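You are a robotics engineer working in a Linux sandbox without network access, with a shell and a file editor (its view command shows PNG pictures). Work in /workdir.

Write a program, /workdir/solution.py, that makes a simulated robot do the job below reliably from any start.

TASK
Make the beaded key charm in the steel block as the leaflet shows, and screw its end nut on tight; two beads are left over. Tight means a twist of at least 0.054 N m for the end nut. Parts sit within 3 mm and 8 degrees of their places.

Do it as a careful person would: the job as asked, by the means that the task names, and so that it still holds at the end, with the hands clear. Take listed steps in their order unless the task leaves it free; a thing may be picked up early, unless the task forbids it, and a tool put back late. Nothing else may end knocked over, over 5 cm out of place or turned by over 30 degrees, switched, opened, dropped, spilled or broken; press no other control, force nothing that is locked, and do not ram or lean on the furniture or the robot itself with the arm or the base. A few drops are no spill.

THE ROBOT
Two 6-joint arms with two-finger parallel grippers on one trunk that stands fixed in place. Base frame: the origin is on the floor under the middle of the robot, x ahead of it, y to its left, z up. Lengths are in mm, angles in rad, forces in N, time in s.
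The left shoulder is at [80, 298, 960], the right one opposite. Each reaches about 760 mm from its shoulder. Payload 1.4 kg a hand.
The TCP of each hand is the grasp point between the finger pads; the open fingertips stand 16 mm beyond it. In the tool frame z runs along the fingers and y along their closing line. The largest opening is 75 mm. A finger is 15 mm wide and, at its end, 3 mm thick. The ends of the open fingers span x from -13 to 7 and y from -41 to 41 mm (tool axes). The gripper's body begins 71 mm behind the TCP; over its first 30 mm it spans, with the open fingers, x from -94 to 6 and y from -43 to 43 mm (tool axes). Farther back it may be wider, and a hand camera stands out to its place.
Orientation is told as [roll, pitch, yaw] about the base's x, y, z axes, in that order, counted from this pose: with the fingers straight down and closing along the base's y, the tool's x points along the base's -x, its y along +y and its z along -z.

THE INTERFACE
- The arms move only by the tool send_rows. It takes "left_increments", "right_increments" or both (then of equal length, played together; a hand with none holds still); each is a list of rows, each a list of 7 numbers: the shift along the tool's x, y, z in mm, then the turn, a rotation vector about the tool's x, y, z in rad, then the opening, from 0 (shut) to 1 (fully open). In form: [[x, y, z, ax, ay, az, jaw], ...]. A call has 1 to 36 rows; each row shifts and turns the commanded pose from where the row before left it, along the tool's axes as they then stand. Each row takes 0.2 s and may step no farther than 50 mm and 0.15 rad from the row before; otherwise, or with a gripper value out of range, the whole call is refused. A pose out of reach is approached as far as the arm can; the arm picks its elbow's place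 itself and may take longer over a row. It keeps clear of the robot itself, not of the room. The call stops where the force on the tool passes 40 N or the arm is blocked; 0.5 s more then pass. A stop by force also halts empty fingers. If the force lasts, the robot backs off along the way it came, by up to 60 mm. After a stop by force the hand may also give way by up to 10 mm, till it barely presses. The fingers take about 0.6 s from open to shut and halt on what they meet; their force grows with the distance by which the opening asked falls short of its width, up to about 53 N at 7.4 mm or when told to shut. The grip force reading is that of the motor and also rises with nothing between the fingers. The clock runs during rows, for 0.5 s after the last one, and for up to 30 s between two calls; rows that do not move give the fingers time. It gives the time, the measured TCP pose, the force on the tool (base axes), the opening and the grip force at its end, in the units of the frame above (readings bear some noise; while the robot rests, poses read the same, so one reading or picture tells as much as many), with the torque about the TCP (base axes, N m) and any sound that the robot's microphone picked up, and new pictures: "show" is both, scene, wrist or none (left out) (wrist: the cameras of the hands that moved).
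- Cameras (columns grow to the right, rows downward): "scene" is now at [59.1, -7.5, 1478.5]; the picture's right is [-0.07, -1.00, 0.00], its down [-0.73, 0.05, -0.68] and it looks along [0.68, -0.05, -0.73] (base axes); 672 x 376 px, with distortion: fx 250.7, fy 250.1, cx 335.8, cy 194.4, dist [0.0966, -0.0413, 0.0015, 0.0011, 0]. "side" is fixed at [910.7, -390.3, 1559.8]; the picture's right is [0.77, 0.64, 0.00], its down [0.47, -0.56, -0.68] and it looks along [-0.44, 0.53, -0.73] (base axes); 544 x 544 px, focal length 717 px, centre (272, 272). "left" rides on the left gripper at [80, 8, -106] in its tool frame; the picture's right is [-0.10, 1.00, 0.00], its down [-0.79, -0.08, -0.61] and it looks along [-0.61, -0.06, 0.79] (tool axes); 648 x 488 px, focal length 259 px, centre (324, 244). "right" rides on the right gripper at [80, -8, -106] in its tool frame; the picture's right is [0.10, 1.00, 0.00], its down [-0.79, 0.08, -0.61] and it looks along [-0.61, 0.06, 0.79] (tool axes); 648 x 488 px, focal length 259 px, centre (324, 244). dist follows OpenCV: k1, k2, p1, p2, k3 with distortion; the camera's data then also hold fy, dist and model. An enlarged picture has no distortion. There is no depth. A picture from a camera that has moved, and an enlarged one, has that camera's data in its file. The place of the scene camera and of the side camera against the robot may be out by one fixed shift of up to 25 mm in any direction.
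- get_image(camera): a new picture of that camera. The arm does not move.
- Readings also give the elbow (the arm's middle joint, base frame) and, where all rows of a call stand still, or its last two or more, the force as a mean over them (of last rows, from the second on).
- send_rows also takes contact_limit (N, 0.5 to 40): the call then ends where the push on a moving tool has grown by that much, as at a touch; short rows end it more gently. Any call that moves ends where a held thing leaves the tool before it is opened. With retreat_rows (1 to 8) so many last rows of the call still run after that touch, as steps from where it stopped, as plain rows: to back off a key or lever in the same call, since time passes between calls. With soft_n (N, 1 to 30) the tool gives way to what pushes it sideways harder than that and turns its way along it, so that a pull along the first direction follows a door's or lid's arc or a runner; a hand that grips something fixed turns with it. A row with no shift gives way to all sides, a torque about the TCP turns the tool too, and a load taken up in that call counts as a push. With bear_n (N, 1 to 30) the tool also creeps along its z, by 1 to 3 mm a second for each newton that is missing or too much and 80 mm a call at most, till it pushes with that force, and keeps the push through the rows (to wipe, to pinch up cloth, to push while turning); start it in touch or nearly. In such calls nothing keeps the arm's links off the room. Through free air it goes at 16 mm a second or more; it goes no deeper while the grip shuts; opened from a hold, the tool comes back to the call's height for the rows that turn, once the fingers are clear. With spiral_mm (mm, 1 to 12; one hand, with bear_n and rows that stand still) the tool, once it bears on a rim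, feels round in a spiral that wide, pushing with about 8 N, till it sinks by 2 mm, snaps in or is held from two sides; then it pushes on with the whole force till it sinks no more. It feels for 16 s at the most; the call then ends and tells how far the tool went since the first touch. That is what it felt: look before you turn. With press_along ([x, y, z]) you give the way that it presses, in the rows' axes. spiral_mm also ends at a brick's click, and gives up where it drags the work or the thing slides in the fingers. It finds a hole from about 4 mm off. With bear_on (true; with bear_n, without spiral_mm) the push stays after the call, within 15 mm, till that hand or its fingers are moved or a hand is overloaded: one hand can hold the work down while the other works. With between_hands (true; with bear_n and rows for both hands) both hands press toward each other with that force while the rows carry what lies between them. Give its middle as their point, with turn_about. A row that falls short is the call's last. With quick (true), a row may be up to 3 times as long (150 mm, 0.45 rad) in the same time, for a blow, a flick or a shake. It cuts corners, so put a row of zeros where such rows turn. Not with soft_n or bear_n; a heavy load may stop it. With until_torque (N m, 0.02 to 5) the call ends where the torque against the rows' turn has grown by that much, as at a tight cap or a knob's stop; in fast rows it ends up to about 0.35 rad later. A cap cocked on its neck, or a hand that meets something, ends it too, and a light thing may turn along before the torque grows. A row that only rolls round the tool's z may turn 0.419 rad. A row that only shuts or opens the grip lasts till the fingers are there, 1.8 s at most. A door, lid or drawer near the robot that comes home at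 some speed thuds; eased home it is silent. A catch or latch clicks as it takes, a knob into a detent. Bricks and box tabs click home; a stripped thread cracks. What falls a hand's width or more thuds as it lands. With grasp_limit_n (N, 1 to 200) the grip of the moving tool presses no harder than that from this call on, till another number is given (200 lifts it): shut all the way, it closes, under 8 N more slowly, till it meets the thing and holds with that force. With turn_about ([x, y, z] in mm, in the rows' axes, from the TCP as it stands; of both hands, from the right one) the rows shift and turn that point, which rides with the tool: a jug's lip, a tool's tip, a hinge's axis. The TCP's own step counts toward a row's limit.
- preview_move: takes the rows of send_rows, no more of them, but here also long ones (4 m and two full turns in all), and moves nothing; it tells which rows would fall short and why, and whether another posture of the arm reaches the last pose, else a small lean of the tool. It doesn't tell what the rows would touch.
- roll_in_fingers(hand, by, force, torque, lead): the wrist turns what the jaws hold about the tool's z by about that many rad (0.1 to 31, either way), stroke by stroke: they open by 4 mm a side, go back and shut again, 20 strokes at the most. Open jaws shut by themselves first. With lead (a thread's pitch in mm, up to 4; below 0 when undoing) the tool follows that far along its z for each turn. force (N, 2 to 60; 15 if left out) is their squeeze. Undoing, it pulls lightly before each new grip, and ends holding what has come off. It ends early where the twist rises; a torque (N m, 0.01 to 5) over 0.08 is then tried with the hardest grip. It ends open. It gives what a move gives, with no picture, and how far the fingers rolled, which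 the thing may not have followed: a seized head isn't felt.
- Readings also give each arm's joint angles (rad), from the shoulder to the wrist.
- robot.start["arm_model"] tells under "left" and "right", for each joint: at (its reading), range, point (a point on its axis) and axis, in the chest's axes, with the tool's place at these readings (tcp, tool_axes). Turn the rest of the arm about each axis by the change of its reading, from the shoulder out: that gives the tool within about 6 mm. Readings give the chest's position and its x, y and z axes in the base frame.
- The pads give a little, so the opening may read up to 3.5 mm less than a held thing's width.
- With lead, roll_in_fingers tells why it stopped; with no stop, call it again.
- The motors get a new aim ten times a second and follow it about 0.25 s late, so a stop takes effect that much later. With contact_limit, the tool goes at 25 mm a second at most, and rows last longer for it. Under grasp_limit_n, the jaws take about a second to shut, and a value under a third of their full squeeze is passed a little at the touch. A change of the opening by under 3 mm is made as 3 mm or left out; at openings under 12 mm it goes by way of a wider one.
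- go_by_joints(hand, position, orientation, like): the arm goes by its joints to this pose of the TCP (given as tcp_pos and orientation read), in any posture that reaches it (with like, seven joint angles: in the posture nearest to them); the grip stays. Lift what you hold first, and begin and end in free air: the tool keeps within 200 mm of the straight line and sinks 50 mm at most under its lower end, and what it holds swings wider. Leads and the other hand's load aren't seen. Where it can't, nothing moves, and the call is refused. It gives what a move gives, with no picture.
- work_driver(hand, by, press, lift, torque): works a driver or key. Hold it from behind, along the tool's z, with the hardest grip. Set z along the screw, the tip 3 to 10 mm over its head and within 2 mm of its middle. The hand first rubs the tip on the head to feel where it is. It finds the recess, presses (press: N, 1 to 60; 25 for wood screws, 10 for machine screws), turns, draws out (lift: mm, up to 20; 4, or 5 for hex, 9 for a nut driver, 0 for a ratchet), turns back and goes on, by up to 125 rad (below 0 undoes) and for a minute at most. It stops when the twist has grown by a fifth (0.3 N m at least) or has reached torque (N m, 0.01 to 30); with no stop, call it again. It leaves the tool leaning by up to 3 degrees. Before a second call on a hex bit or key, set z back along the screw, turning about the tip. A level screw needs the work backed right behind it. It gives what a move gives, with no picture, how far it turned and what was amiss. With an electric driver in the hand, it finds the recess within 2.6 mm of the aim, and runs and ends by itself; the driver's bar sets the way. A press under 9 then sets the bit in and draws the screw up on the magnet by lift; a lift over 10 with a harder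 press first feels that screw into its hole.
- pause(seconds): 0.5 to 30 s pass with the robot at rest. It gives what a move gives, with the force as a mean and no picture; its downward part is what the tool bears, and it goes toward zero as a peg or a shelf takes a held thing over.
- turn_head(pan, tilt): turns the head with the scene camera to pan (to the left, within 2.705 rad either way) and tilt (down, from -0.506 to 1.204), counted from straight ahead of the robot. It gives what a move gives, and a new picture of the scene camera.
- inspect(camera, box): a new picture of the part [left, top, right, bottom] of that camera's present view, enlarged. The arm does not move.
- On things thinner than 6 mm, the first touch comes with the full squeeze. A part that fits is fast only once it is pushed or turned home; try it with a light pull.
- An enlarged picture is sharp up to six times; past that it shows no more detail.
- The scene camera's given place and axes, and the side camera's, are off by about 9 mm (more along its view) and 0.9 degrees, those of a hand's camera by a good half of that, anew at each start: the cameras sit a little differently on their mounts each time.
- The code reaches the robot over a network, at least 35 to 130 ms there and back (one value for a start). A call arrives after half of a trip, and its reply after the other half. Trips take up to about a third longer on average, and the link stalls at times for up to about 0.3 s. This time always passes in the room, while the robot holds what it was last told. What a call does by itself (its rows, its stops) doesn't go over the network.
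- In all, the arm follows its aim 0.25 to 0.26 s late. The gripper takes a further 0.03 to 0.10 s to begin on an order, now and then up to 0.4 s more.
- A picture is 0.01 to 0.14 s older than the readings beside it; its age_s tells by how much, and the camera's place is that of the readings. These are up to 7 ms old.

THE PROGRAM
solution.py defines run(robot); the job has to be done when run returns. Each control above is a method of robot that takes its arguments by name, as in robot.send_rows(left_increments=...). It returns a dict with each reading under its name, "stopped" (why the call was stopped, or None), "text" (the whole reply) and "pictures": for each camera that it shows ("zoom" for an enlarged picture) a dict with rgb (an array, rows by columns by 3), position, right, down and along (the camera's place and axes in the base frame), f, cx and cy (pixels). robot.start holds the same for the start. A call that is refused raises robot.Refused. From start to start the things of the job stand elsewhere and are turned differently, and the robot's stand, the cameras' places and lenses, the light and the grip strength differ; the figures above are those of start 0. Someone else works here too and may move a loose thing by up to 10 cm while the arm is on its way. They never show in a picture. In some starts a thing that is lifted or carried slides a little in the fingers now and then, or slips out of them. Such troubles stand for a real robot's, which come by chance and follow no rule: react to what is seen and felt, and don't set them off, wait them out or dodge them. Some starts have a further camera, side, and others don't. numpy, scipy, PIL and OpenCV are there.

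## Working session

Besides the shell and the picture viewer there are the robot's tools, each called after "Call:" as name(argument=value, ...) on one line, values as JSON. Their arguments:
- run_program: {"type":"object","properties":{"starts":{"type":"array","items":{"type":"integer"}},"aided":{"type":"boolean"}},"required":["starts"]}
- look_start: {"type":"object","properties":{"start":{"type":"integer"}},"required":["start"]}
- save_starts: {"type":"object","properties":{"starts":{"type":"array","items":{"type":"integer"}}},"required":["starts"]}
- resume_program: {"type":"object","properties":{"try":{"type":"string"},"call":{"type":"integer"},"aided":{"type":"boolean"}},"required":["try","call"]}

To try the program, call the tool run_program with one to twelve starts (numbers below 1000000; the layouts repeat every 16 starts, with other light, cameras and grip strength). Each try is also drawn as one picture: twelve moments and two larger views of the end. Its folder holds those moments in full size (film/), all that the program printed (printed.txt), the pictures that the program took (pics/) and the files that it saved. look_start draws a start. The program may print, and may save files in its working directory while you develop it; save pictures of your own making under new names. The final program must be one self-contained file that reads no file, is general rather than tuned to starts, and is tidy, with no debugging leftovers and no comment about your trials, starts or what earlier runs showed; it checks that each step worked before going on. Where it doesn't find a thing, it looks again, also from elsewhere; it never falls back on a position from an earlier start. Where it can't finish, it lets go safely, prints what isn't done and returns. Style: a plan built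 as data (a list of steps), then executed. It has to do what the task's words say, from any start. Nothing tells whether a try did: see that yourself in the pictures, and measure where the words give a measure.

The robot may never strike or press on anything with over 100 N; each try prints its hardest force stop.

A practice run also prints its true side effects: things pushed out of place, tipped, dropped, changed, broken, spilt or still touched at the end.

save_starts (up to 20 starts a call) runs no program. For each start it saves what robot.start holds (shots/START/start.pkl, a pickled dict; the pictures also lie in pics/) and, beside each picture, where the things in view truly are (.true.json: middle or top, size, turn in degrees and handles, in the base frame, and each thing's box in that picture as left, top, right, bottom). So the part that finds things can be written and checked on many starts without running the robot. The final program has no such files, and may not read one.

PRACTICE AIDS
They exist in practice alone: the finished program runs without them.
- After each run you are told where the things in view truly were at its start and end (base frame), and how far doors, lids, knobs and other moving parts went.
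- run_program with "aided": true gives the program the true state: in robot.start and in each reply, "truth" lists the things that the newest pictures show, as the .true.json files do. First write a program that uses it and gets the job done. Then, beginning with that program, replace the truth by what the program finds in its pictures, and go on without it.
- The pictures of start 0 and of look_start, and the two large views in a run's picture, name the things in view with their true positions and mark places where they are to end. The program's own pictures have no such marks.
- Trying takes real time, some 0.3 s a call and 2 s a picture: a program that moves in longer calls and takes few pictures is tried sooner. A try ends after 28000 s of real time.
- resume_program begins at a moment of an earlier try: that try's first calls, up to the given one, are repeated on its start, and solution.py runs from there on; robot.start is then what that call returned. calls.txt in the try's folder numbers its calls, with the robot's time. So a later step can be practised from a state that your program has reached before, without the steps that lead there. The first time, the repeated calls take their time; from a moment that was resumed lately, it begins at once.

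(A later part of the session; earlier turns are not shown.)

```bash
cd /workdir; cat src/80_plan.py src/95_run.py
```

```text
# ---------------------------------------------------------------------------------- choosing grips and poses

# Where between the fingers the middle of a part lies best (tool axes), and by how much the tool may stay higher.
HOLD = np.array([0, 0, 10.0])
RAISES = np.array([0, 1.5, 3, 4.5, 5.5, 6.5])
FLIP = Pose(np.zeros(3), about(0, np.pi))
HOVER = 17.0
RELAY_COST = 3.5
SHOVE = 40.0
FIRST_TURN = rad(70)


def reach_cost(arm, tool):
    """What speaks against a pose of the tool: joints near their limits, a low camera, and earlier trouble in such a pose."""
    room = joint_room(arm.calibration.joints(tool))
    again = sum(np.exp(-(norm(tool.p - failed.p) / 90) ** 2 - ((tool.R - failed.R) ** 2).sum((-1, -2)) / 0.3)
                for failed in arm.failures)
    cost = excess(-room, -0.3, 0.17) + excess(-camera_height(tool), -38, 10) + np.minimum(again, 1)
    return np.where(room > 0.07, cost, np.inf)


def camera_height(tool):
    return tool.at(HAND[-1, :3])[..., 2] - TABLE


def excess(value, free, scale):
    return (np.maximum(value - free, 0) / scale) ** 2


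def lean_of(tool):
    return np.degrees(np.arctan2(-tool.R[..., 2, 0], -tool.R[..., 2, 2]))


def low_end(kind):
    """How far under its origin a part ends."""
    return -kind.points[:, 2].min()


def hold_cost(point):
    """What speaks against holding a thing by this point, which is in the tool's axes: being near the pad's edge."""
    x, z = point[..., 0], point[..., 2]
    margin = np.minimum(np.minimum(17 - z, 7.3 - x), 0.75 * (x + 7.5) + 0.66 * (17 - z))
    return np.where(margin > 1.5, excess(-margin, -7, 4.2), np.inf)


def closing_lines(part):
    """The ways to close on a part: tool axes, the point between the fingers, the width there and a cost."""
    kind, pose = part.kind, part.pose
    level = swing(UP, unit(pose.z + [1e-6, 0, 0])) @ about(2, heading(pose.z))
    across = level @ hand(*grid(rad(np.arange(0, 360, 10)), rad(np.arange(-180, 180, 7.5))))
    if kind is BAR:
        return [(across, pose.at(z * UP), kind.width, cost) for z, cost in ((48, 0), (70, 1), (25, 2), (95, 2))]
    flip, spin = grid(rad([90, -90]), rad(np.arange(0, 360, 15)))
    return [(across, pose.p, 2 * norm(kind.points[:, :2]).max(), 0), (level @ about(2, spin) @ about(0, flip), pose.p, kind.height, 1)]


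def hand_clearance(tools, opening, prisms):
    balls = hand_balls(round(opening))
    return (gaps(tools.place(balls[:, :3]), prisms) - balls[:, 3]).min(-1)


def grips(arm, part, direct_only=False):
    """The ways in which an arm can take a part.

    Gives the tool's poses, the openings, the costs, and the costs with the part taken straight to its place.
    """
    ground, obstacles = arm.room.ground(2.5) + [box(arm.room.block, *BLOCK_SIZE)], arm.room.obstacles(part)
    found = []
    for axes, centre, width, cost in closing_lines(part):
        axes = axes[(axes[:, 2, 2] < -0.35) & (np.abs(axes[:, 2, 1]) < 0.45)]
        tools = Pose(centre - rotate(axes, HOLD), axes)
        tools = tools[np.isfinite(reach_cost(arm, tools))]
        axes = tools.R[np.isfinite(delivery_cost(arm, part, tools))] if direct_only else tools.R
        tools = Pose(centre - rotate(axes[:, None], HOLD) + RAISES[:, None] * UP, axes[:, None])
        cost = (cost + hold_cost(tools.inverse().at(centre)) + (axes[:, None, 2, 1] / 0.2) ** 2
                + reach_cost(arm, tools) + reach_cost(arm, tools.moved(60 * UP)))
        cost[hand_clearance(tools, width, ground) < 0.5] = np.inf
        best = np.arange(len(axes)), cost.argmin(1)
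        tools, cost = tools[best][np.isfinite(cost[best])], cost[best][np.isfinite(cost[best])]
        for gap, narrow in ((6.5, 0), (3.5, 1.2)):
            room = np.minimum(*(hand_clearance(tools, opening, obstacles) for opening in (width, width + 2 * gap)))
            fits = (room > 0.5) & (hand_clearance(tools, width + 2 * gap, ground) > 0.2)
            found.append((tools.p[fits], tools.R[fits], np.full(fits.sum(), width + 2 * gap),
                          (cost + narrow + excess(-room, -6, 4))[fits]))
    places, axes, openings, costs = map(np.concatenate, zip(*found))
    return Pose(places, axes), openings, costs, costs + delivery_cost(arm, part, Pose(places, axes))


def deliveries(arm, kind, holds):
    """For parts that lie so in the tool: the tool's poses over the place where they go, and their costs."""
    spins = about(2, rad([0, 180] if kind is BAR else np.arange(0, 360, 10)))
    places = arm.room.seat @ Pose((HOVER + kind.slack + low_end(kind) + ROD * (kind is not BAR)) * UP, spins)
    if not kind.one_way:
        places = Pose(places.p[0], np.concatenate([places.R, places.R @ FLIP.R]))
    tools = places[None] @ holds.inverse()[:, None]
    cost = np.full(tools.p.shape[:-1], np.inf)
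    likely = (np.abs(tools.R[..., 2, 1]) < 0.3) & (lean_of(tools) > -35) & (lean_of(tools) < 105)
    over, under = tools[likely], tools[likely].moved(-(36 + kind.slack) * UP)
    cost[likely] = (reach_cost(arm, over) + reach_cost(arm, under) + excess(np.abs(lean_of(over) - 40), 10, 20)
                    + 0.8 * ((heading(-over.R[..., 0] + over.z) / rad(40) + 1.6 * SIDES[arm.side]) ** 2)
                    + np.where(camera_height(under) < 40, np.inf, 0))
    if kind is NUT:
        cost[likely] += reach_cost(arm, under.turned(about(2, -FIRST_TURN), arm.room.seat.p))
    return tools, cost


def delivery_cost(arm, part, tools):
    return deliveries(arm, part.kind, tools.inverse() @ part.pose)[1].min(1, initial=np.inf)


def free_spots(arm):
    """A few places on bare, even ground where the arm can put a part down."""
    room = arm.room
    x, y = grid(np.arange(-135, 61, 15), np.arange(-330, 331, 15))
    points = room.block.p + np.stack([x, y, 0 * x], 1)
    distance = norm((points - arm_base(arm.side))[:, :2])
    even = np.abs(gaps(points * [1, 1, 0], room.ground()[1:])) > 26
    space = np.minimum(gaps(points, room.obstacles()), 75)
    merit, spots = np.where(even & (space > 35), space - 0.4 * np.abs(distance - 350), -np.inf), []
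    while len(spots) < 4 and np.isfinite(merit.max()):
        spots.append(points[merit.argmax()])
        merit[norm(points - spots[-1]) < 65] = -np.inf
    return [np.r_[spot[:2], room.level(spot)] for spot in spots]


def laid(room, kind, spot, axes):
    """The pose of a part with these axes whose middle lies on a spot."""
    return room.resting(kind, Pose(spot, axes) @ Pose(-kind.middle))


@lru_cache(maxsize=2000)
def prospect(arm, kind, spot, yaw, spin, tilt):
    """What it will cost to take a part to its place from a spot where it lies turned like this."""
    return grips(arm, Part(kind, laid(arm.room, kind, spot, lying(yaw, spin, tilt))), direct_only=True)[3].min(initial=12.0)


def set_down(arm, kind, holds):
    """The best way to put a part down that lies in the tool in one of these ways, to take it afresh.

    Gives the cost for each of the holds, and the tool's pose.
    """
    room, obstacles = arm.room, arm.room.obstacles()
    best, chosen = np.full(len(holds), np.inf), [None] * len(holds)
    turned = hand(*grid(rad(np.arange(0, 360, 15)), rad(np.arange(-30, 46, 15)))) @ holds.R[:, None]
    tilt = degrees_between(turned[..., 2], UP)
    rest = np.round(tilt / 90) * 90
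    which, how = np.nonzero((np.abs(tilt - rest) < 17) & ((rest == 90) | (kind is not BAR)))
    tilt, rest, turned = tilt[which, how], rest[which, how], turned[which, how]
    yaw = np.round(np.degrees(heading(turned[..., 2])) / 15) * 15 % (360 if kind.one_way else 180) * (rest == 90)
    spin = np.round(np.degrees(np.arctan2(turned[:, 2, 1], -turned[:, 2, 0])) / 15) * 15 % 180 * (kind is BAR)
    balls = hand_balls(round(kind.width + 12))
    for spot in free_spots(arm):
        poses = laid(room, kind, spot, turned)
        tools = poses.moved(UP) @ holds[which].inverse()
        drop = np.maximum(spot[2] + 1 - (tools.place(balls[:, :3])[..., 2] - balls[:, 3]).min(-1), 0)
        tools = tools.moved(drop[:, None] * UP)
        cost = reach_cost(arm, tools) + reach_cost(arm, tools.moved(50 * UP)) + (drop / 3) ** 2 + ((tilt - rest) / 17) ** 2
        cost[gaps(poses.place(kind.balls[:, :3]), obstacles).min(-1) < 18] = np.inf
        for k in np.argsort(cost)[:(cost < 8).sum()]:
            if cost[k] < best[which[k]]:
                cost[k] += prospect(arm, kind, tuple(spot), yaw[k], spin[k], rest[k] if kind.one_way else rest[k] % 180)
            if cost[k] < best[which[k]] and arm.clearance(arm.calibration.joints(tools[k]), obstacles, kind.width + 12) > 6:
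                best[which[k]], chosen[which[k]] = cost[k], tools[k]
    return best, chosen


@dataclass
class Grip:
    arm: Arm
    part: Part
    tool: Pose
    opening: float
    cost: float

    @property
    def way(self):
        """The direction of approach: as nearly downward as the fingers can slide past the part."""
        closing = self.tool.R[:, 1]
        return unit(closing * closing[2] - UP)

    def before(self, distance):
        return self.tool.moved(-distance * self.way)


def best_grip(arms, parts, like=None):
    """The best grip on one of these parts, with a preference for one like an earlier choice; None if there is none."""
    options = []
    found = [(arm, part, *grips(arm, part)) for arm in arms for part in parts]
    best_direct = min(direct.min(initial=np.inf) for *_, direct in found)
    for arm, part, tools, openings, costs, totals in found:
        if best_direct > RELAY_COST + 1 and len(tools):
            some = np.argsort(costs + 0.3 * np.cos(np.arange(len(costs))))[:120]
            onward = set_down(arm, part.kind, tools[some].inverse() @ part.pose)[0]
            totals[some] = np.minimum(totals[some], costs[some] + RELAY_COST + onward)
        if like is not None and len(tools):
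            totals = totals + np.minimum(2 * norm(turn_of(tools.R @ like.tool.R.T)), 1)
        totals = totals + norm(part.pose.p - arm_base(arm.side)) / 300
        options += [Grip(arm, part, tools[k], openings[k], totals[k]) for k in np.argsort(totals)[:1]]
    return min((grip for grip in options if np.isfinite(grip.cost)), key=lambda grip: grip.cost, default=None)


def best_shove(arms, part):
    """How to push a part into the open with shut fingers: the arm, the tool's pose beside the part, and the push."""
    room, balls, options = arms[0].room, part.balls(), []
    others, ground = room.obstacles(part), room.ground()
    axes = hand(*grid(rad(np.arange(-150, 151, 15)), rad(np.arange(0, 61, 15)), rad([-25, 0, 25])))
    level = room.level(part.middle)
    radius = 3 if part.kind is BAR else part.prisms()[0][5]
    for way in about(2, rad(np.arange(0, 360, 22.5)))[..., 0]:
        track = balls[:, :3] + np.linspace(0, SHOVE, 9)[:, None, None] * way
        space = (gaps(track, others) - balls[:, 3]).min(1)
        if space.min() < min(space[0], 0) - 2 or room.level(track[:, len(balls) // 2] + radius * way).max() > level:
            continue
        tip = np.r_[(part.middle - (radius + 12) * way)[:2], max(level + 5, part.middle[2] - 2)]
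        tools, push = Pose(tip - 16 * axes[..., 2], axes), (12 + SHOVE) * way
        clear = np.min([hand_clearance(tools.moved(share * push), 2, others + ground + part.prisms() * (share == 0))
                        for share in (0, 0.25, 0.5, 0.75, 1)], 0)
        for arm in arms:
            cost = (reach_cost(arm, tools.moved(50 * UP)) + reach_cost(arm, tools.moved(push)) + way[0] - min(space[-1], 30) / 10
                    + np.where(clear > 1, 0, np.inf) + abs(dot(way, part.pose.z)) * 3 * (part.kind is BAR))
            options.append((cost.min(), arm, tools[cost.argmin()], push))
    cost, *shove = min(options, key=lambda option: option[0], default=[np.inf])
    if not np.isfinite(cost):
        raise Trouble(f'no hand can get at the {part.kind.name}')
    return shove


def viewpoint(arm, point, beside, angle, slope, near, distances=(200, 240, 290, 350)):
    """A pose from which the arm's camera has a free view of a point.

    It looks down by about slope degrees, and about angle degrees off the line of sight beside; near are joint angles.
    """
    yaw, lean, distance = grid(rad(np.arange(-150, 151, 10)), rad(np.arange(-15, 76, 7.5)), distances)
    axes = hand(yaw, lean)
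    sight = rotate(axes, about(1, rad(-21))[:, 2])
    tools = Pose(point - distance[:, None] * sight - rotate(axes, arm.calibration.eye.p), axes)
    q = arm.calibration.joints(tools)
    cost = (reach_cost(arm, tools) + ((degrees_between(sight, beside) - angle) / 11) ** 2 + ((distance - 200) / 90) ** 2
            + ((90 - degrees_between(sight, -UP) - slope) / 15) ** 2 + np.nan_to_num(np.abs(q - near).max(1)))
    prisms = arm.room.ground() + arm.room.obstacles()
    order = np.argsort(cost)[:min(np.isfinite(cost).sum(), 400)]
    for k in order:
        line = point - np.arange(45, distance[k], 12)[:, None] * sight[k]
        theirs, radii = arm.other.balls(arm.other.q, arm.other.opening)
        if (arm.clearance(q[k], prisms, arm.jaw) > 22 and gaps(line, prisms).min() > 11
                and (not arm.other.held or arm.distance_to_other(q[k], arm.jaw) > 35 and (cdist(line, theirs) - radii).min() > 13)):
            return tools[k]
    raise Trouble(f'the {arm.side} hand finds no free view')


def stations(arm, count=6):
    """Joint angles of very different poses, high over the table, from which the camera shows the block and a board."""
    sign, block = SIDES[arm.side], arm.room.block.p
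    board = max((pose.p for _, pose in arm.room.landmarks[1:]), key=lambda p: sign * p[1])
    x, y, z, yaw, lean, roll = grid(np.arange(240, 481, 40), sign * np.arange(-40, 321, 60), (945, 1010),
                                    rad(np.arange(-120, 121, 20)), rad(np.arange(0, 61, 15)), rad([-15, 0, 15]))
    tools = Pose(np.stack([x, y, z], 1), hand(yaw, lean, roll))
    q, cameras = arm.calibration.joints(tools), tools @ arm.calibration.eye
    usable = (joint_room(q) > 0.15) & (x < block[0] + 20)
    for point, margin in ((block, 0.17), (board, 0.13)):
        local = cameras.inverse().at(point)
        u, v = (local[:, :2] / local[:, 2:]).T
        usable &= (local[:, 2] > 0) & (np.abs(u) < 1) & (np.abs(v + 0.55) < 0.39 - margin) & (norm(local) < 430)
        usable &= unit(point - cameras.p)[:, 2] < -0.5
    usable[usable] = arm.clearance(q[usable], arm.room.obstacles(), FULL_OPENING) > 25
    q, weight = q[usable], np.array([1.5, 1.5, 1.5, 1, 1, 0.6])
    if len(q) < count:
        raise Trouble(f'the {arm.side} hand cannot be brought to see the block')
    chosen, tour = [q[norm((q - q.mean(0)) * weight).argmax()]], [arm.q]
    while len(chosen) < count:
        chosen.append(q[cdist(q * weight, np.array(chosen) * weight).min(1).argmax()])
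    while chosen:
        tour.append(chosen.pop(np.abs(np.array(chosen) - tour[-1]).max(1).argmin()))
    return tour[1:]


def stroke(arm, nut):
    """The tool's pose at the start of the longest clockwise stroke that the arm can make on the nut, and its angle."""
    step, prisms, options = rad(5), arm.room.ground() + arm.room.obstacles(), []
    for lean in (42, 35, 50, 25):
        axes = hand(np.arange(np.pi, -np.pi, -step), rad(lean))
        tools = Pose(nut - rotate(axes, [0, 0, 10.5]), axes)
        q = arm.calibration.joints(tools)
        usable = (joint_room(q) > 0.17) & (joint_room(arm.calibration.joints(tools.moved(-40 * tools.z))) > 0.05)
        usable[usable] = arm.clearance(q[usable], prisms, 40) > 9
        ends = np.flatnonzero(np.diff(np.r_[0, usable, 0])).reshape(-1, 2)
        for first, last in ends:
            spare = max(last - first - 25, 0)
            options.append((tools[first + spare // 2], (last - first - 1 - spare) * step, abs(lean - 42) / 60))
    if not options:
        return None, 0.0
    return max(options, key=lambda option: option[1] - option[2])[:2]


# ---------------------------------------------------------------------------------- the plan

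@dataclass
class Step:
    """Something to do, and the part that has to be seen in its place afterwards, if any."""
    name: str
    action: object
    arguments: tuple = ()
    places: Kind = None


PLAN = [
    Step('measure the robot against the block and the boards', Job.calibrate),
    Step('find the parts', Job.survey),
    Step('stand the bar in the block', Job.seat_bar, places=BAR),
    *[Step(f'thread the {bead.name}', Job.thread, (bead,), bead) for bead in BEADS],
    Step('start the end nut', Job.start_nut, places=NUT),
    Step('screw the end nut tight', Job.tighten),
    Step('take the hands away', Job.park),
]
GIVE_UP = [Step('let go', Job.let_go)]
ATTEMPTS = 12


def carry_out(job, step):
    """Does a step, unless an earlier attempt is seen to have worked after all, and checks it."""
    if not (step.places and job.in_place(step.places)):
        step.action(job, *step.arguments)
        if step.places and not job.in_place(step.places):
            raise Trouble(f'the {step.places.name} is not seen in its place')


def execute(job, plan):
    """Goes through a plan, trying each step afresh after trouble. Gives the steps that are not done."""
    done, troubled, failed = 0, False, [0] * len(plan)
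    while done < len(plan) and failed[done] < ATTEMPTS:
        try:
            if troubled:
                job.regroup()
            carry_out(job, plan[done])
            done, troubled = done + 1, False
        except (Trouble, job.robot.Refused) as trouble:
            print(f'{plan[done].name}: {trouble}')
            failed[done] += 1
            done, troubled = done - isinstance(trouble, Setback), True
    return plan[done:]


def run(robot):
    job = Job(robot)
    left = execute(job, PLAN)
    if left:
        execute(job, GIVE_UP)
        print('Not done:', '; '.join(step.name for step in left))
    else:
        print('The charm is made and its nut is tight.')
```

```bash
cd /workdir; cat src/90_job.py
```

```text
# ---------------------------------------------------------------------------------- the job

TABLE_MIDDLE = np.array([540.0, 20.0, TABLE])
NEAR_TILES = [(x, y, 0) for x in (75, -100) for y in (270, 0, -270)]
FAR_TILES = [(x, y, 0) for x, side in ((75, 530), (-100, 530), (220, 300)) for y in (side, -side)]
BEAD_GRIP, NUT_GRIP, BAR_GRIP = 14.0, 22.0, 45.0
TIGHT = 0.13
# How far from where it is expected a held part or its place is sought.
NEAR, FAR = 6.5, 12.0


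class Job:
    def __init__(self, robot):
        self.robot, self.room, self.head = robot, Room(), Head(robot)
        self.arms = [Arm(robot, side, self.room) for side in SIDES]
        self.arms[0].other, self.arms[1].other = self.arms[::-1]
        self.first_overview, self.ruled_out, self.offered = None, [], False

    @property
    def holder(self):
        return next((arm for arm in self.arms if arm.held), None)

    def park(self):
        for arm in sorted(self.arms, key=lambda arm: -SIDES[arm.side] * arm.tool.p[1]):
            arm.park()

    # ------------------------------------------------------------------ finding things

    def overview(self):
        """A head picture of the table with the block and the boards in it."""
        for pan, tilt, width in ((0.0, 1.0, 1.25), (0.15, 0.9, 1.7), (-0.15, 1.1, 1.7)):
            self.head.aim(pan, tilt)
            view = self.head.photo(TABLE_MIDDLE + [30, 0, 0], width)
            found = find_landmarks(view, TABLE_MIDDLE, self.room.block.p if self.room.landmarks else None)
            if found:
                return view, found
        raise Trouble('the block and the boards are not to be seen')

    def tiles(self, offsets):
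        return [self.head.photo(self.room.block.p + offset, 0.42) for offset in offsets]

    def calibrate(self):
        """Measures the head camera and both arms against the block and the boards."""
        room, head = self.room, self.head
        self.park()
        overview, found = self.overview()
        from_head = [Sighting(None, None, head.given, [edges for *_, edges in found])]
        room.landmarks, head.error, *_ = adjust(from_head, [landmark[:2] for landmark in found], {})
        from_head += [Sighting(None, None, head.given, fit_landmarks(view, room.landmarks, (5, 3, 2))[0])
                      for view in self.tiles(NEAR_TILES)]
        room.landmarks, head.error, *_ = adjust(from_head, room.landmarks, {})
        overview.pose = head.given.nudged(head.error)
        room.leaflet = find_leaflet(overview, room.block)

        shots = []
        for arm in self.arms:
            for q in stations(arm):
                reply = arm.travel(arm.calibration.tool(q), FULL_OPENING, show='wrist')
                shots.append((arm.side, arm.q, reply['pictures'][arm.side]))
            arm.park()
        fitted = {arm.side: Calibration(arm.side, find_eye([p for side, _, p in shots if side == arm.side], arm.calibration.eye))
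                  for arm in self.arms}
        for matcher in (register, lambda view, landmarks: fit_landmarks(view, landmarks, (4, 2.5, 1.5))):
            from_hands = [Sighting(side, q, None, matcher(beyond_fingers(p, fitted[side].camera(q)), room.landmarks)[0])
                          for side, q, p in shots]
            room.landmarks, head.error, fitted, agreement = adjust(from_hands + from_head, room.landmarks, fitted)
        for arm in self.arms:
            own = [(q, p, share) for (side, q, p), share in zip(shots, agreement) if side == arm.side]
            if sum(share > 4 for *_, share in own) < len(own) - 1:
                raise Trouble(f'the pictures of the {arm.side} hand do not agree')
            arm.calibration = fitted[arm.side]
            arm.grey = room.grey([beyond_fingers(p, arm.calibration.camera(q)) for q, p, _ in own])
        overview.pose = head.given.nudged(head.error)
        self.first_overview = overview

    def survey(self, thorough=False):
        """Finds all parts that are not yet in place. A thorough survey also looks farther out, and with both hands."""
        room = self.room
        self.park()
        overview, found = self.overview()
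        room.update_landmarks([landmark[:2] for landmark in found])
        room.leaflet = find_leaflet(overview, room.block)
        grey = room.grey([overview])
        looks = [(view, grey) for view in self.tiles(NEAR_TILES + FAR_TILES * thorough)]
        for arm in self.arms * thorough:
            point = room.block.p + [30, 50 * SIDES[arm.side], 0]
            arm.travel(viewpoint(arm, point, hand(-SIDES[arm.side] * rad(60), rad(35))[:, 2], 0, 55, arm.q, (310, 350)))
            looks.append((arm.photo(around(point, 100)), arm.grey))
            arm.park()
        spots = distinct([spot for view, grey in looks for spot in round_spots(view.without(room.backdrop(), 2), grey, room)])
        kinds = CHARM[len(room.stack) + bool(self.holder):] + LEFT_OVER
        room.parts = self.find_bar(overview, [view for view, _ in looks]) if BAR in kinds else []
        taken = [ball[:3] for part in room.parts for ball in part.balls()] + ([room.stand.p] if room.stand is not None else [])
        spots = [s for s in spots if all(norm(np.cross(p - s.place, unit(s.place - s.view.pose.p))) > 9 for p in taken)]
        kinds = [kind for kind in kinds if kind is not BAR]
        room.parts += [Part(kind, room.grounded(kind, seen, 30))
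                       for kind, seen in zip(kinds, identify(spots, kinds, self.ruled_out)) if seen]
        room.strays = [s.place for s in spots
                       if s.roundness > 0.25 and all(norm(s.place - part.pose.p) > 16 for part in room.parts)]

    def find_bar(self, overview, tiles):
        """The bar, standing or else lying, as a list of one part or of none."""
        room = self.room
        pose = find_standing_bar(tiles, [board for _, board in room.landmarks[1:]])
        if pose is not None:
            room.stand = pose
            return [Part(BAR, pose)]
        pose = find_fallen_bar(overview, self.first_overview, room.block.p)
        if pose is None:
            return []
        view = self.head.photo(pose.at(48 * UP), 0.3)
        guesses = [Pose(pose.at(48 * UP), lying(*grid(np.degrees(heading(pose.z)) + end + np.arange(-2, 3), (0, 45, 90, 135))))
                   @ Pose(-48 * UP) for end in (0, 180)]
        seen = max((observe([view], BAR.shape, some, 15, 0.03, 1) for some in guesses), key=lambda seen: seen.score)
        pose = seen.poses[0]
        collar, tip = room.on_ground(view, view.project(pose.place(np.outer([0, ROD], UP))), np.array([8, 2]))
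        return [Part(BAR, Pose(collar, swing(pose.z, unit(tip - collar)) @ pose.R))] * bool(seen.quality[0] > 0.2)

    def locate(self, kind):
        """The parts of a kind that lie about. None may be missing once one has been offered to the rod."""
        needed = CHARM[len(self.room.stack):].count(kind) if self.offered else 1
        for last in (False, True):
            parts = [part for part in self.room.parts if part.kind is kind]
            if len(parts) >= needed:
                return parts
            if not last:
                self.survey(thorough=True)
        self.ruled_out.clear()
        raise Trouble(f'the {kind.name} is not to be found')

    def examine(self, arm, part, views):
        """Takes a close look at a part, to go with the views so far, and corrects its pose. Gives how it is seen."""
        kind, pose, reach = part.kind, part.pose, 7 if views or part.studied else 14
        shape, turns = kind.shape, pose.R[None] if part.studied else kind.turns
        if part.standing:
            shape, turns = STANDING_BAR, swing(pose.z, directions(2, 6)) @ pose.R
        elif kind is BAR:
            turns = (pose.R @ swing(UP, directions(2.5, 10))[:, None] @ about(2, rad([0, 45, 90, 135]))).reshape(-1, 3, 3)
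        points = pose.place(kind.points)
        views = views + [arm.photo(np.concatenate([points + shift for shift in around(0, reach + 4)]))]
        seen = observe(views, shape, Pose(pose.p, turns), reach, 0.04 if kind is BAR else 0.12)
        if seen.quality.mean() < 0.24 or seen.quality.min() < 0.12 or not arm.sees_colour(kind, seen):
            self.ruled_out.append((kind, pose.p))
            raise Trouble(f'the {kind.name} is not where it was seen')
        part.pose = self.room.grounded(kind, seen, 4)
        return seen

    def study(self, part):
        """Looks for the hole of a rounded part, from up to three sides; it is not where it would have been seen."""
        kind, views, turns = part.kind, [], part.kind.turns
        arm = min(self.arms, key=lambda arm: norm(part.pose.p - arm_base(arm.side)))
        part.studied = False
        for angle in heading(part.pose.p - arm_base(arm.side)) + rad([0, 100, -100]):
            arm.travel(viewpoint(arm, part.pose.p, hand(angle, rad(48))[:, 2], 0, 42, arm.q))
            seen = self.examine(arm, part, views)
            views, axes = seen.views, find_hole(kind, seen.views[-1], seen.poses.p[-1])
            if axes is not None:
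                turns = axes[None]
                break
            facing = dot(turns[..., 2], seen.sights[-1])
            turns = turns[(facing if kind.one_way else np.abs(facing)) < 0.55]
        if not len(turns):
            raise Trouble(f'the {kind.name} shows no hole')
        part.pose = self.room.grounded(kind, observe(views, kind.shape, Pose(part.pose.p, turns), 7), 4)
        part.studied = True

    # ------------------------------------------------------------------ taking parts

    def choose_grip(self, arms, parts, like=None):
        """The best grip. A part that no hand can close on is pushed into the open, and has to be found afresh."""
        grip = best_grip(arms, parts, like)
        if grip is None:
            arm, tool, push = best_shove(self.arms, parts[0])
            arm.open(2)
            arm.travel(tool.moved(35 * UP))
            arm.settle(tool.moved(20 * UP), 1.8)
            if arm.creep(tool, -UP, 6) < 3:
                arm.move(tool.moved(push), pace=0.1)
            arm.shift(40 * UP)
            raise Trouble(f'the {parts[0].kind.name} had to be pushed into the open')
        return grip

    def pick_up(self, kind):
        parts = self.locate(kind)
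        if kind.rounded:
            self.study(parts[0])
        grip = self.choose_grip(self.arms, parts)
        arm, part, hover = grip.arm, grip.part, grip.before(65)
        arm.jaw = grip.opening
        sight = unit(part.middle - (hover @ arm.calibration.eye).p)
        arm.travel(viewpoint(arm, part.middle, sight, 32, 50, arm.calibration.joints(hover)))
        seen = self.examine(arm, part, [])
        grip = self.choose_grip([arm], [part], grip)
        for _ in range(3):
            arm.travel(grip.before(65), grip.opening)
            seen = self.examine(arm, part, seen.views[-1:])
            grip = self.choose_grip([arm], [part], grip)
            if norm(turn_of(grip.tool.R @ arm.tool.R.T)) < 0.5:
                break
        arm.travel(grip.before(26), grip.opening)
        arm.settle(grip.before(16), 1.8)
        arrived = arm.creep(grip.tool, grip.way, 6) < 3
        if arrived:
            arm.close(BAR_GRIP if kind is BAR else BEAD_GRIP)
        if not arrived or not arm.grips(kind) or not 4 < grip.opening - arm.opening < 21:
            arm.open(grip.opening)
            arm.move(grip.before(45))
            raise Trouble(f'the fingers missed the {kind.name}')
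        self.room.parts.remove(part)
        self.offered = False
        hold = arm.tool.inverse() @ part.pose
        arm.held = Part(kind, hold.moved(-arm.tool.local(part.middle) * EYE[1]), taken_at=arm.tool)
        arm.move(grip.before(20), grip.before(45))
        if kind.slack:
            arm.shift(kind.slack * UP)

    def put_down(self, arm, tool):
        part = arm.held
        arm.travel(tool.moved(22 * UP))
        arm.creep(tool, -UP, 7)
        pose = self.room.resting(part.kind, arm.load)
        arm.open(arm.opening + 13)
        self.room.parts.append(Part(part.kind, pose))
        arm.move(tool.moved(50 * UP))

    def take(self, kind):
        """Gets a part into a hand so that it can be put in its place; it may have to be laid down and taken anew."""
        prospect.cache_clear()
        for _ in range(4):
            if not self.holder:
                self.pick_up(kind)
            arm = self.holder
            direct = deliveries(arm, kind, arm.held.pose[None])[1].min() + 100 * (arm.held.mishaps > 1)
            if direct < RELAY_COST + 1:
                return arm
            (onward,), (tool,) = set_down(arm, kind, arm.held.pose[None])
            if direct < RELAY_COST + onward + 1:
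                return arm
            if tool is None:
                break
            self.put_down(arm, tool)
        raise Trouble(f'the {kind.name} cannot be brought upright')

    # ------------------------------------------------------------------ putting parts in place

    def find_slide(self, arm):
        """Sees how far the held bar has slid in the fingers, and takes note of that."""
        load = arm.load
        slide, spin = grid(np.arange(-21, BAR.slack + 2, 3), rad(np.arange(0, 180, 22.5)))
        guesses = load @ Pose(-slide[:, None] * UP, about(2, spin))
        view = arm.photo(np.concatenate([around(guesses.p[end], 25) for end in (0, -1)]))
        seen = observe([view], BAR_FOOT, guesses, 4, 0.08, 3)
        if seen.quality[0] < 0.3:
            raise Trouble('the bar is not made out in the fingers')
        slide = dot(load.p - seen.poses.p[0], load.z)
        arm.held.pose = arm.held.pose @ Pose(-slide * UP)
        return slide

    def find_held(self, arm, views, reach):
        """Corrects how the part lies in the fingers. Gives how both hands' views show it, and by how much elsewhere."""
        kind, load = arm.held.kind, arm.load.moved(-arm.held.middle[1] * arm.tool.R[:, 1])
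        tilts = np.arange(-20, 21, 5) if kind is BAR else np.arange(-30, 31, 10) if kind is NUT else np.arange(-60, 61, 15)
        spins = np.arange(-84, 90, 7) if kind is BAR else np.arange(0, 60, 15) if kind.faceted else [0]
        tilt, spin = grid(rad(tilts), rad(spins))
        guesses = load.turned(turn(tilt[:, None] * arm.tool.R[:, 1]), arm.tool.at(HOLD)) @ Pose(np.zeros(3), about(2, spin))
        reaches = [(reach, reach) if kind is BAR else (1.5, 7), (reach, reach)]
        seen = observe(views, BAR_FOOT if kind is BAR else kind.shape, guesses, reaches, 0.08, 3)
        if seen.quality.mean() < 0.25 or seen.quality.min() < 0.1:
            raise Trouble(f'the {kind.name} is not made out from both hands')
        centre, axes = fuse(seen.poses.p, seen.sights, [3, 6], [0.2, 2]), seen.poses.R[0]
        if kind.rounded:
            change = swing(load.z, axes[:, 2])
            axes = turn(turn_of(change) * np.clip(norm(turn_of(change)) / rad(24), 0, 1)) @ load.R
        arm.held.pose = arm.tool.inverse() @ Pose(centre, axes)
        return seen, seen.poses.p - centre

    def find_target(self, view, target, offset, reach, hidden):
        """Where a view, which shows things shifted by offset, has the slot or the rod's tip; this may be hidden in a part."""
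        room = self.room
        ribbed = room.stack and not hidden and ROD - room.filled > 25
        shape = room.rod_top() if room.stack else OPEN_SLOT
        axes = swing(UP, unit(target - room.seat.p)) if hidden else room.seat.R
        for tip in find_thread(view, target + offset, reach) if ribbed else [target + offset]:
            seen = observe([view], shape, Pose(tip[None], axes), 1 if ribbed else reach, 0.025, 1)
            right = unit(np.cross(seen.sights[0], UP))
            if seen.quality[0] > 0.2:
                return tip + right * dot(seen.poses.p[0] - tip, right) if ribbed else seen.poses.p[0]
        raise Trouble(f'the {"rod" if room.stack else "slot"} is not made out from both hands')

    def compare(self, arm, target, reach, hidden=False):
        """Measures the held part against the slot or the rod's tip, from both hands; gives where that target is."""
        points = np.concatenate([around(arm.load.p, 14 + reach), around(target, 10 + reach), around(target - 30 * UP, 14)])
        views = [arm.photo(points), arm.other.photo(points)]
        seen, offsets = self.find_held(arm, views, max(reach, 6))
        views = [view.without([pose.place(arm.held.kind.points)], 0.5) for view, pose in zip(views, seen.poses)]
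        found = np.array([self.find_target(view, target, offset, reach, hidden) for view, offset in zip(views, offsets)])
        place, heights = triangulate(found - offsets, unit(found - [view.pose.p for view in views]))
        if np.ptp(heights) > 3 and not hidden:
            raise Trouble(f'the hands do not agree on the place for the {arm.held.kind.name}')
        return np.r_[place, heights.mean()]

    def bring(self, arm):
        """Takes the held part to over its place, and the other hand to where its camera sees both. Gives that place."""
        kind, observer = arm.held.kind, arm.other
        tools, costs = deliveries(arm, kind, arm.held.pose[None])
        over = tools[0, costs[0].argmin()]
        if (over @ arm.held.pose).z[2] < 0:
            arm.held.pose = arm.held.pose @ FLIP
        self.offered = True
        arm.travel(over)
        if kind.slack:
            arm.shift((self.find_slide(arm) - kind.slack) * UP)
        target = self.room.seat.p + ROD * UP * (kind is not BAR)
        angle, slope = (80, 33) if kind is BAR else (138, 14)
        observer.travel(viewpoint(observer, target, unit(target - arm.camera.p), angle, slope, observer.q))
        return target

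    def line_up(self, arm, target, reach):
        """Holds the part just over its place. Gives that place, the tool's pose as the part enters it, and the way in."""
        kind, seat = arm.held.kind, self.room.seat
        for _ in range(8):
            try:
                target, reach = self.compare(arm, target, reach), NEAR
            except Trouble:
                if reach == FAR:
                    raise
                arm.shift(8 * UP)
                reach = FAR
                continue
            way = -UP if kind is BAR else unit(seat.p - target)
            axes = swing(arm.load.z, -way) @ arm.load.R
            if kind is BAR:
                axes = seat.R @ about(2, np.pi * (dot(axes[:, 0], seat.R[:, 0]) < 0))
            entry = Pose(target - low_end(kind) * way, axes) @ arm.held.pose.inverse()
            off, askew = entry.p - arm.tool.p, norm(turn_of(entry.R @ arm.tool.R.T))
            if askew > rad(40):
                raise Trouble(f'the {kind.name} lies wrongly in the fingers')
            if norm(np.cross(off, way)) < 3 and dot(off, way) < 14 and askew < rad(4):
                return target, entry, way
            arm.settle(entry.moved(-9 * way), 1.8)
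        raise Trouble(f'the {kind.name} cannot be lined up')

    def insert(self, kind, push):
        """Takes a part and lines it up until push, which tells whether it has gone in, succeeds. Gives the arm."""
        arm = self.take(kind)
        target = self.bring(arm)
        for reach in (FAR, NEAR, NEAR):
            target, entry, way = self.line_up(arm, target, reach)
            if push(arm, entry, way):
                return arm
            arm.move(entry.moved(-9 * way), pace=0.4)
        raise Trouble(f'the {kind.name} does not go in its place')

    def on_rod(self, arm, entry, way):
        """Looks whether the rod runs into the held part, which has gone from its entry along the way."""
        tip = (entry @ arm.held.pose).p + low_end(arm.held.kind) * way
        tip = tip + np.cross(way, np.cross(arm.load.p - tip, way))
        try:
            return norm(np.cross(self.compare(arm, tip, 3, hidden=True) - arm.load.p, way)) < 2.2
        except Trouble:
            return False

    def push_bar(self, arm, entry, way):
        home = entry.moved((TAB + 1) * way)
        left = arm.creep(home, way, 3.5, guided=TAB)
        for radius, twist in ((1.5, 2), (2.5, 4), (3, 7)):
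            if left > 3.5:
                arm.circle(radius, twist)
                left = arm.creep(home, way, 3.5, guided=2 * TAB)
        return left <= 3.5

    def push_bead(self, arm, entry, way):
        """Slides a bead over the rod's tip and on, as far down as the fingers can follow."""
        room = self.room
        free = ROD - room.filled
        depths = np.arange(6, max(min(free - 4, 25), free - 25) + 0.1, 1)
        q = arm.calibration.joints(entry.moved(depths[:, None] * way))
        usable = joint_room(q) > 0.03
        usable[usable] = arm.clearance(q[usable], room.ground() + room.obstacles(), arm.opening + 16) > 1.5
        depth = depths[max(np.cumprod(usable).sum() - 1, 0)]
        first = min(depth, 11)
        if arm.creep(entry.moved(first * way), way, 3.5, guided=first) > 2.5 or not self.on_rod(arm, entry, way):
            return False
        arm.creep(entry.moved(depth * way), way, 15, guided=depth)
        return True

    def push_nut(self, arm, entry, way):
        return arm.creep(entry.moved(5 * way), way, 2.5, guided=5, press=4) <= 3.5 and self.on_rod(arm, entry, way)

    def seat_bar(self):
        self.insert(BAR, self.push_bar).release()

    def thread(self, kind):
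        self.insert(kind, self.push_bead).release()

    def start_nut(self):
        arm = self.insert(NUT, self.push_nut)
        arm.other.park()
        self.turn_nut(arm, arm.load.p, FIRST_TURN)
        arm.release()

    def turn_nut(self, arm, nut, angle, **options):
        start = arm.target
        angles = np.linspace(0, -angle, int(abs(angle) / 0.12) + 2)[1:]
        return arm.move(*[start.turned(about(2, a), nut) for a in angles], still=0, **options)

    def in_place(self, kind):
        """Looks whether a part has got to its place, and if so takes note of that."""
        if not self.offered or self.holder:
            return False
        pose = self.room.place_of(kind)
        guesses = pose @ Pose(np.zeros(3), about(2, rad(np.arange(0, 60, 15) if kind.faceted else [0])))
        for arm in sorted(self.arms, key=lambda arm: norm(arm.tool.p - pose.p)):
            if not arm.faces(pose.p):
                arm.travel(viewpoint(arm, pose.p, unit(pose.p - arm_base(arm.side)), 30, 25, arm.q))
            seen = observe([arm.photo(around(pose.p, 28))], SEATED_BAR if kind is BAR else kind.shape, guesses, 7, 0.03, 1)
            if seen.quality[0] > 0.25 and abs(seen.poses.p[0, 2] - pose.p[2]) < 4 and arm.sees_colour(kind, seen):
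                self.room.stack.append(kind)
                self.offered = False
                for each in self.arms:
                    each.failures.clear()
                return True
        return False

    def find_nut(self, arm):
        """Where a hand's camera shows the nut, and how far the nut still has to sink."""
        room, pose = self.room, self.room.place_of(NUT)
        view = arm.photo(around(pose.p - 8 * UP, 36))
        beads = observe([view], room.rod_top(), room.seat.moved(ROD * UP[None]), 9, 0.02, 1)
        nut = observe([view], NUT.shape, beads.poses.moved(NUT_ENDS * UP + THREAD_TURNS * PITCH / 2 * UP), 4, 0.03, 1)
        if min(*beads.quality, *nut.quality) < 0.2:
            room.stack.remove(NUT)
            self.offered = True
            raise Setback('the nut is not seen on the rod')
        rise = np.diff([sight[2] / norm(sight[:2]) for sight in (*beads.sights, *nut.sights)])[0]
        return nut.poses.p[0], rise * norm((pose.p - view.pose.p)[:2]) - NUT_ENDS

    def tighten(self):
        """Turns the nut stroke by stroke, until two strokes in a row are stopped by its twist, and sees that it is down."""
        place = self.room.place_of(NUT).p
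        arm, start, angle = max(((arm, *stroke(arm, place)) for arm in self.arms), key=lambda option: option[2])
        if angle < rad(30):
            raise Trouble('no hand can turn the nut')
        arm.other.park()
        arm.travel(start.moved(-40 * start.z), 32)
        nut, to_sink = self.find_nut(arm)
        start = start.moved(nut - place)
        turned, stops = 0.0, 0
        while stops < 2:
            if turned > 2 * np.pi * (THREAD_TURNS + 2):
                raise Trouble('the nut does not get tight')
            arm.settle(start.moved(-min(turned / (2 * np.pi) * PITCH, max(to_sink, 0)) * UP), 1.6)
            arm.close(NUT_GRIP)
            if abs(arm.opening - NUT.width) > 3.5:
                raise Trouble('the fingers missed the nut')
            before = arm.tool
            reply = self.turn_nut(arm, nut, angle, until_torque=TIGHT)
            done = -turn_of(arm.tool.R @ before.R.T)[2]
            turned += done
            stops = stops + 1 if reply['stopped'] else 0
            arm.open(32)
            self.turn_nut(arm, nut, -done)
        arm.move(start.moved(-40 * start.z))
        if self.find_nut(arm)[1] > 1.5:
            raise Trouble('the nut is not yet down')

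    # ------------------------------------------------------------------ after trouble

    def regroup(self):
        """Makes the next attempt begin with free hands and a new survey, and go about it from other poses."""
        for arm in self.arms:
            if arm.held:
                arm.held.mishaps += 1
            if not arm.parked:
                arm.failures.append(arm.tool)
            arm.back_off()
        if self.room.parts or self.room.stack:
            self.survey()

    def let_go(self):
        """Puts what is held back where it was taken, and takes the hands away."""
        for arm in self.arms:
            arm.back_off()
            if arm.held:
                self.put_down(arm, arm.held.taken_at)
        self.park()
```

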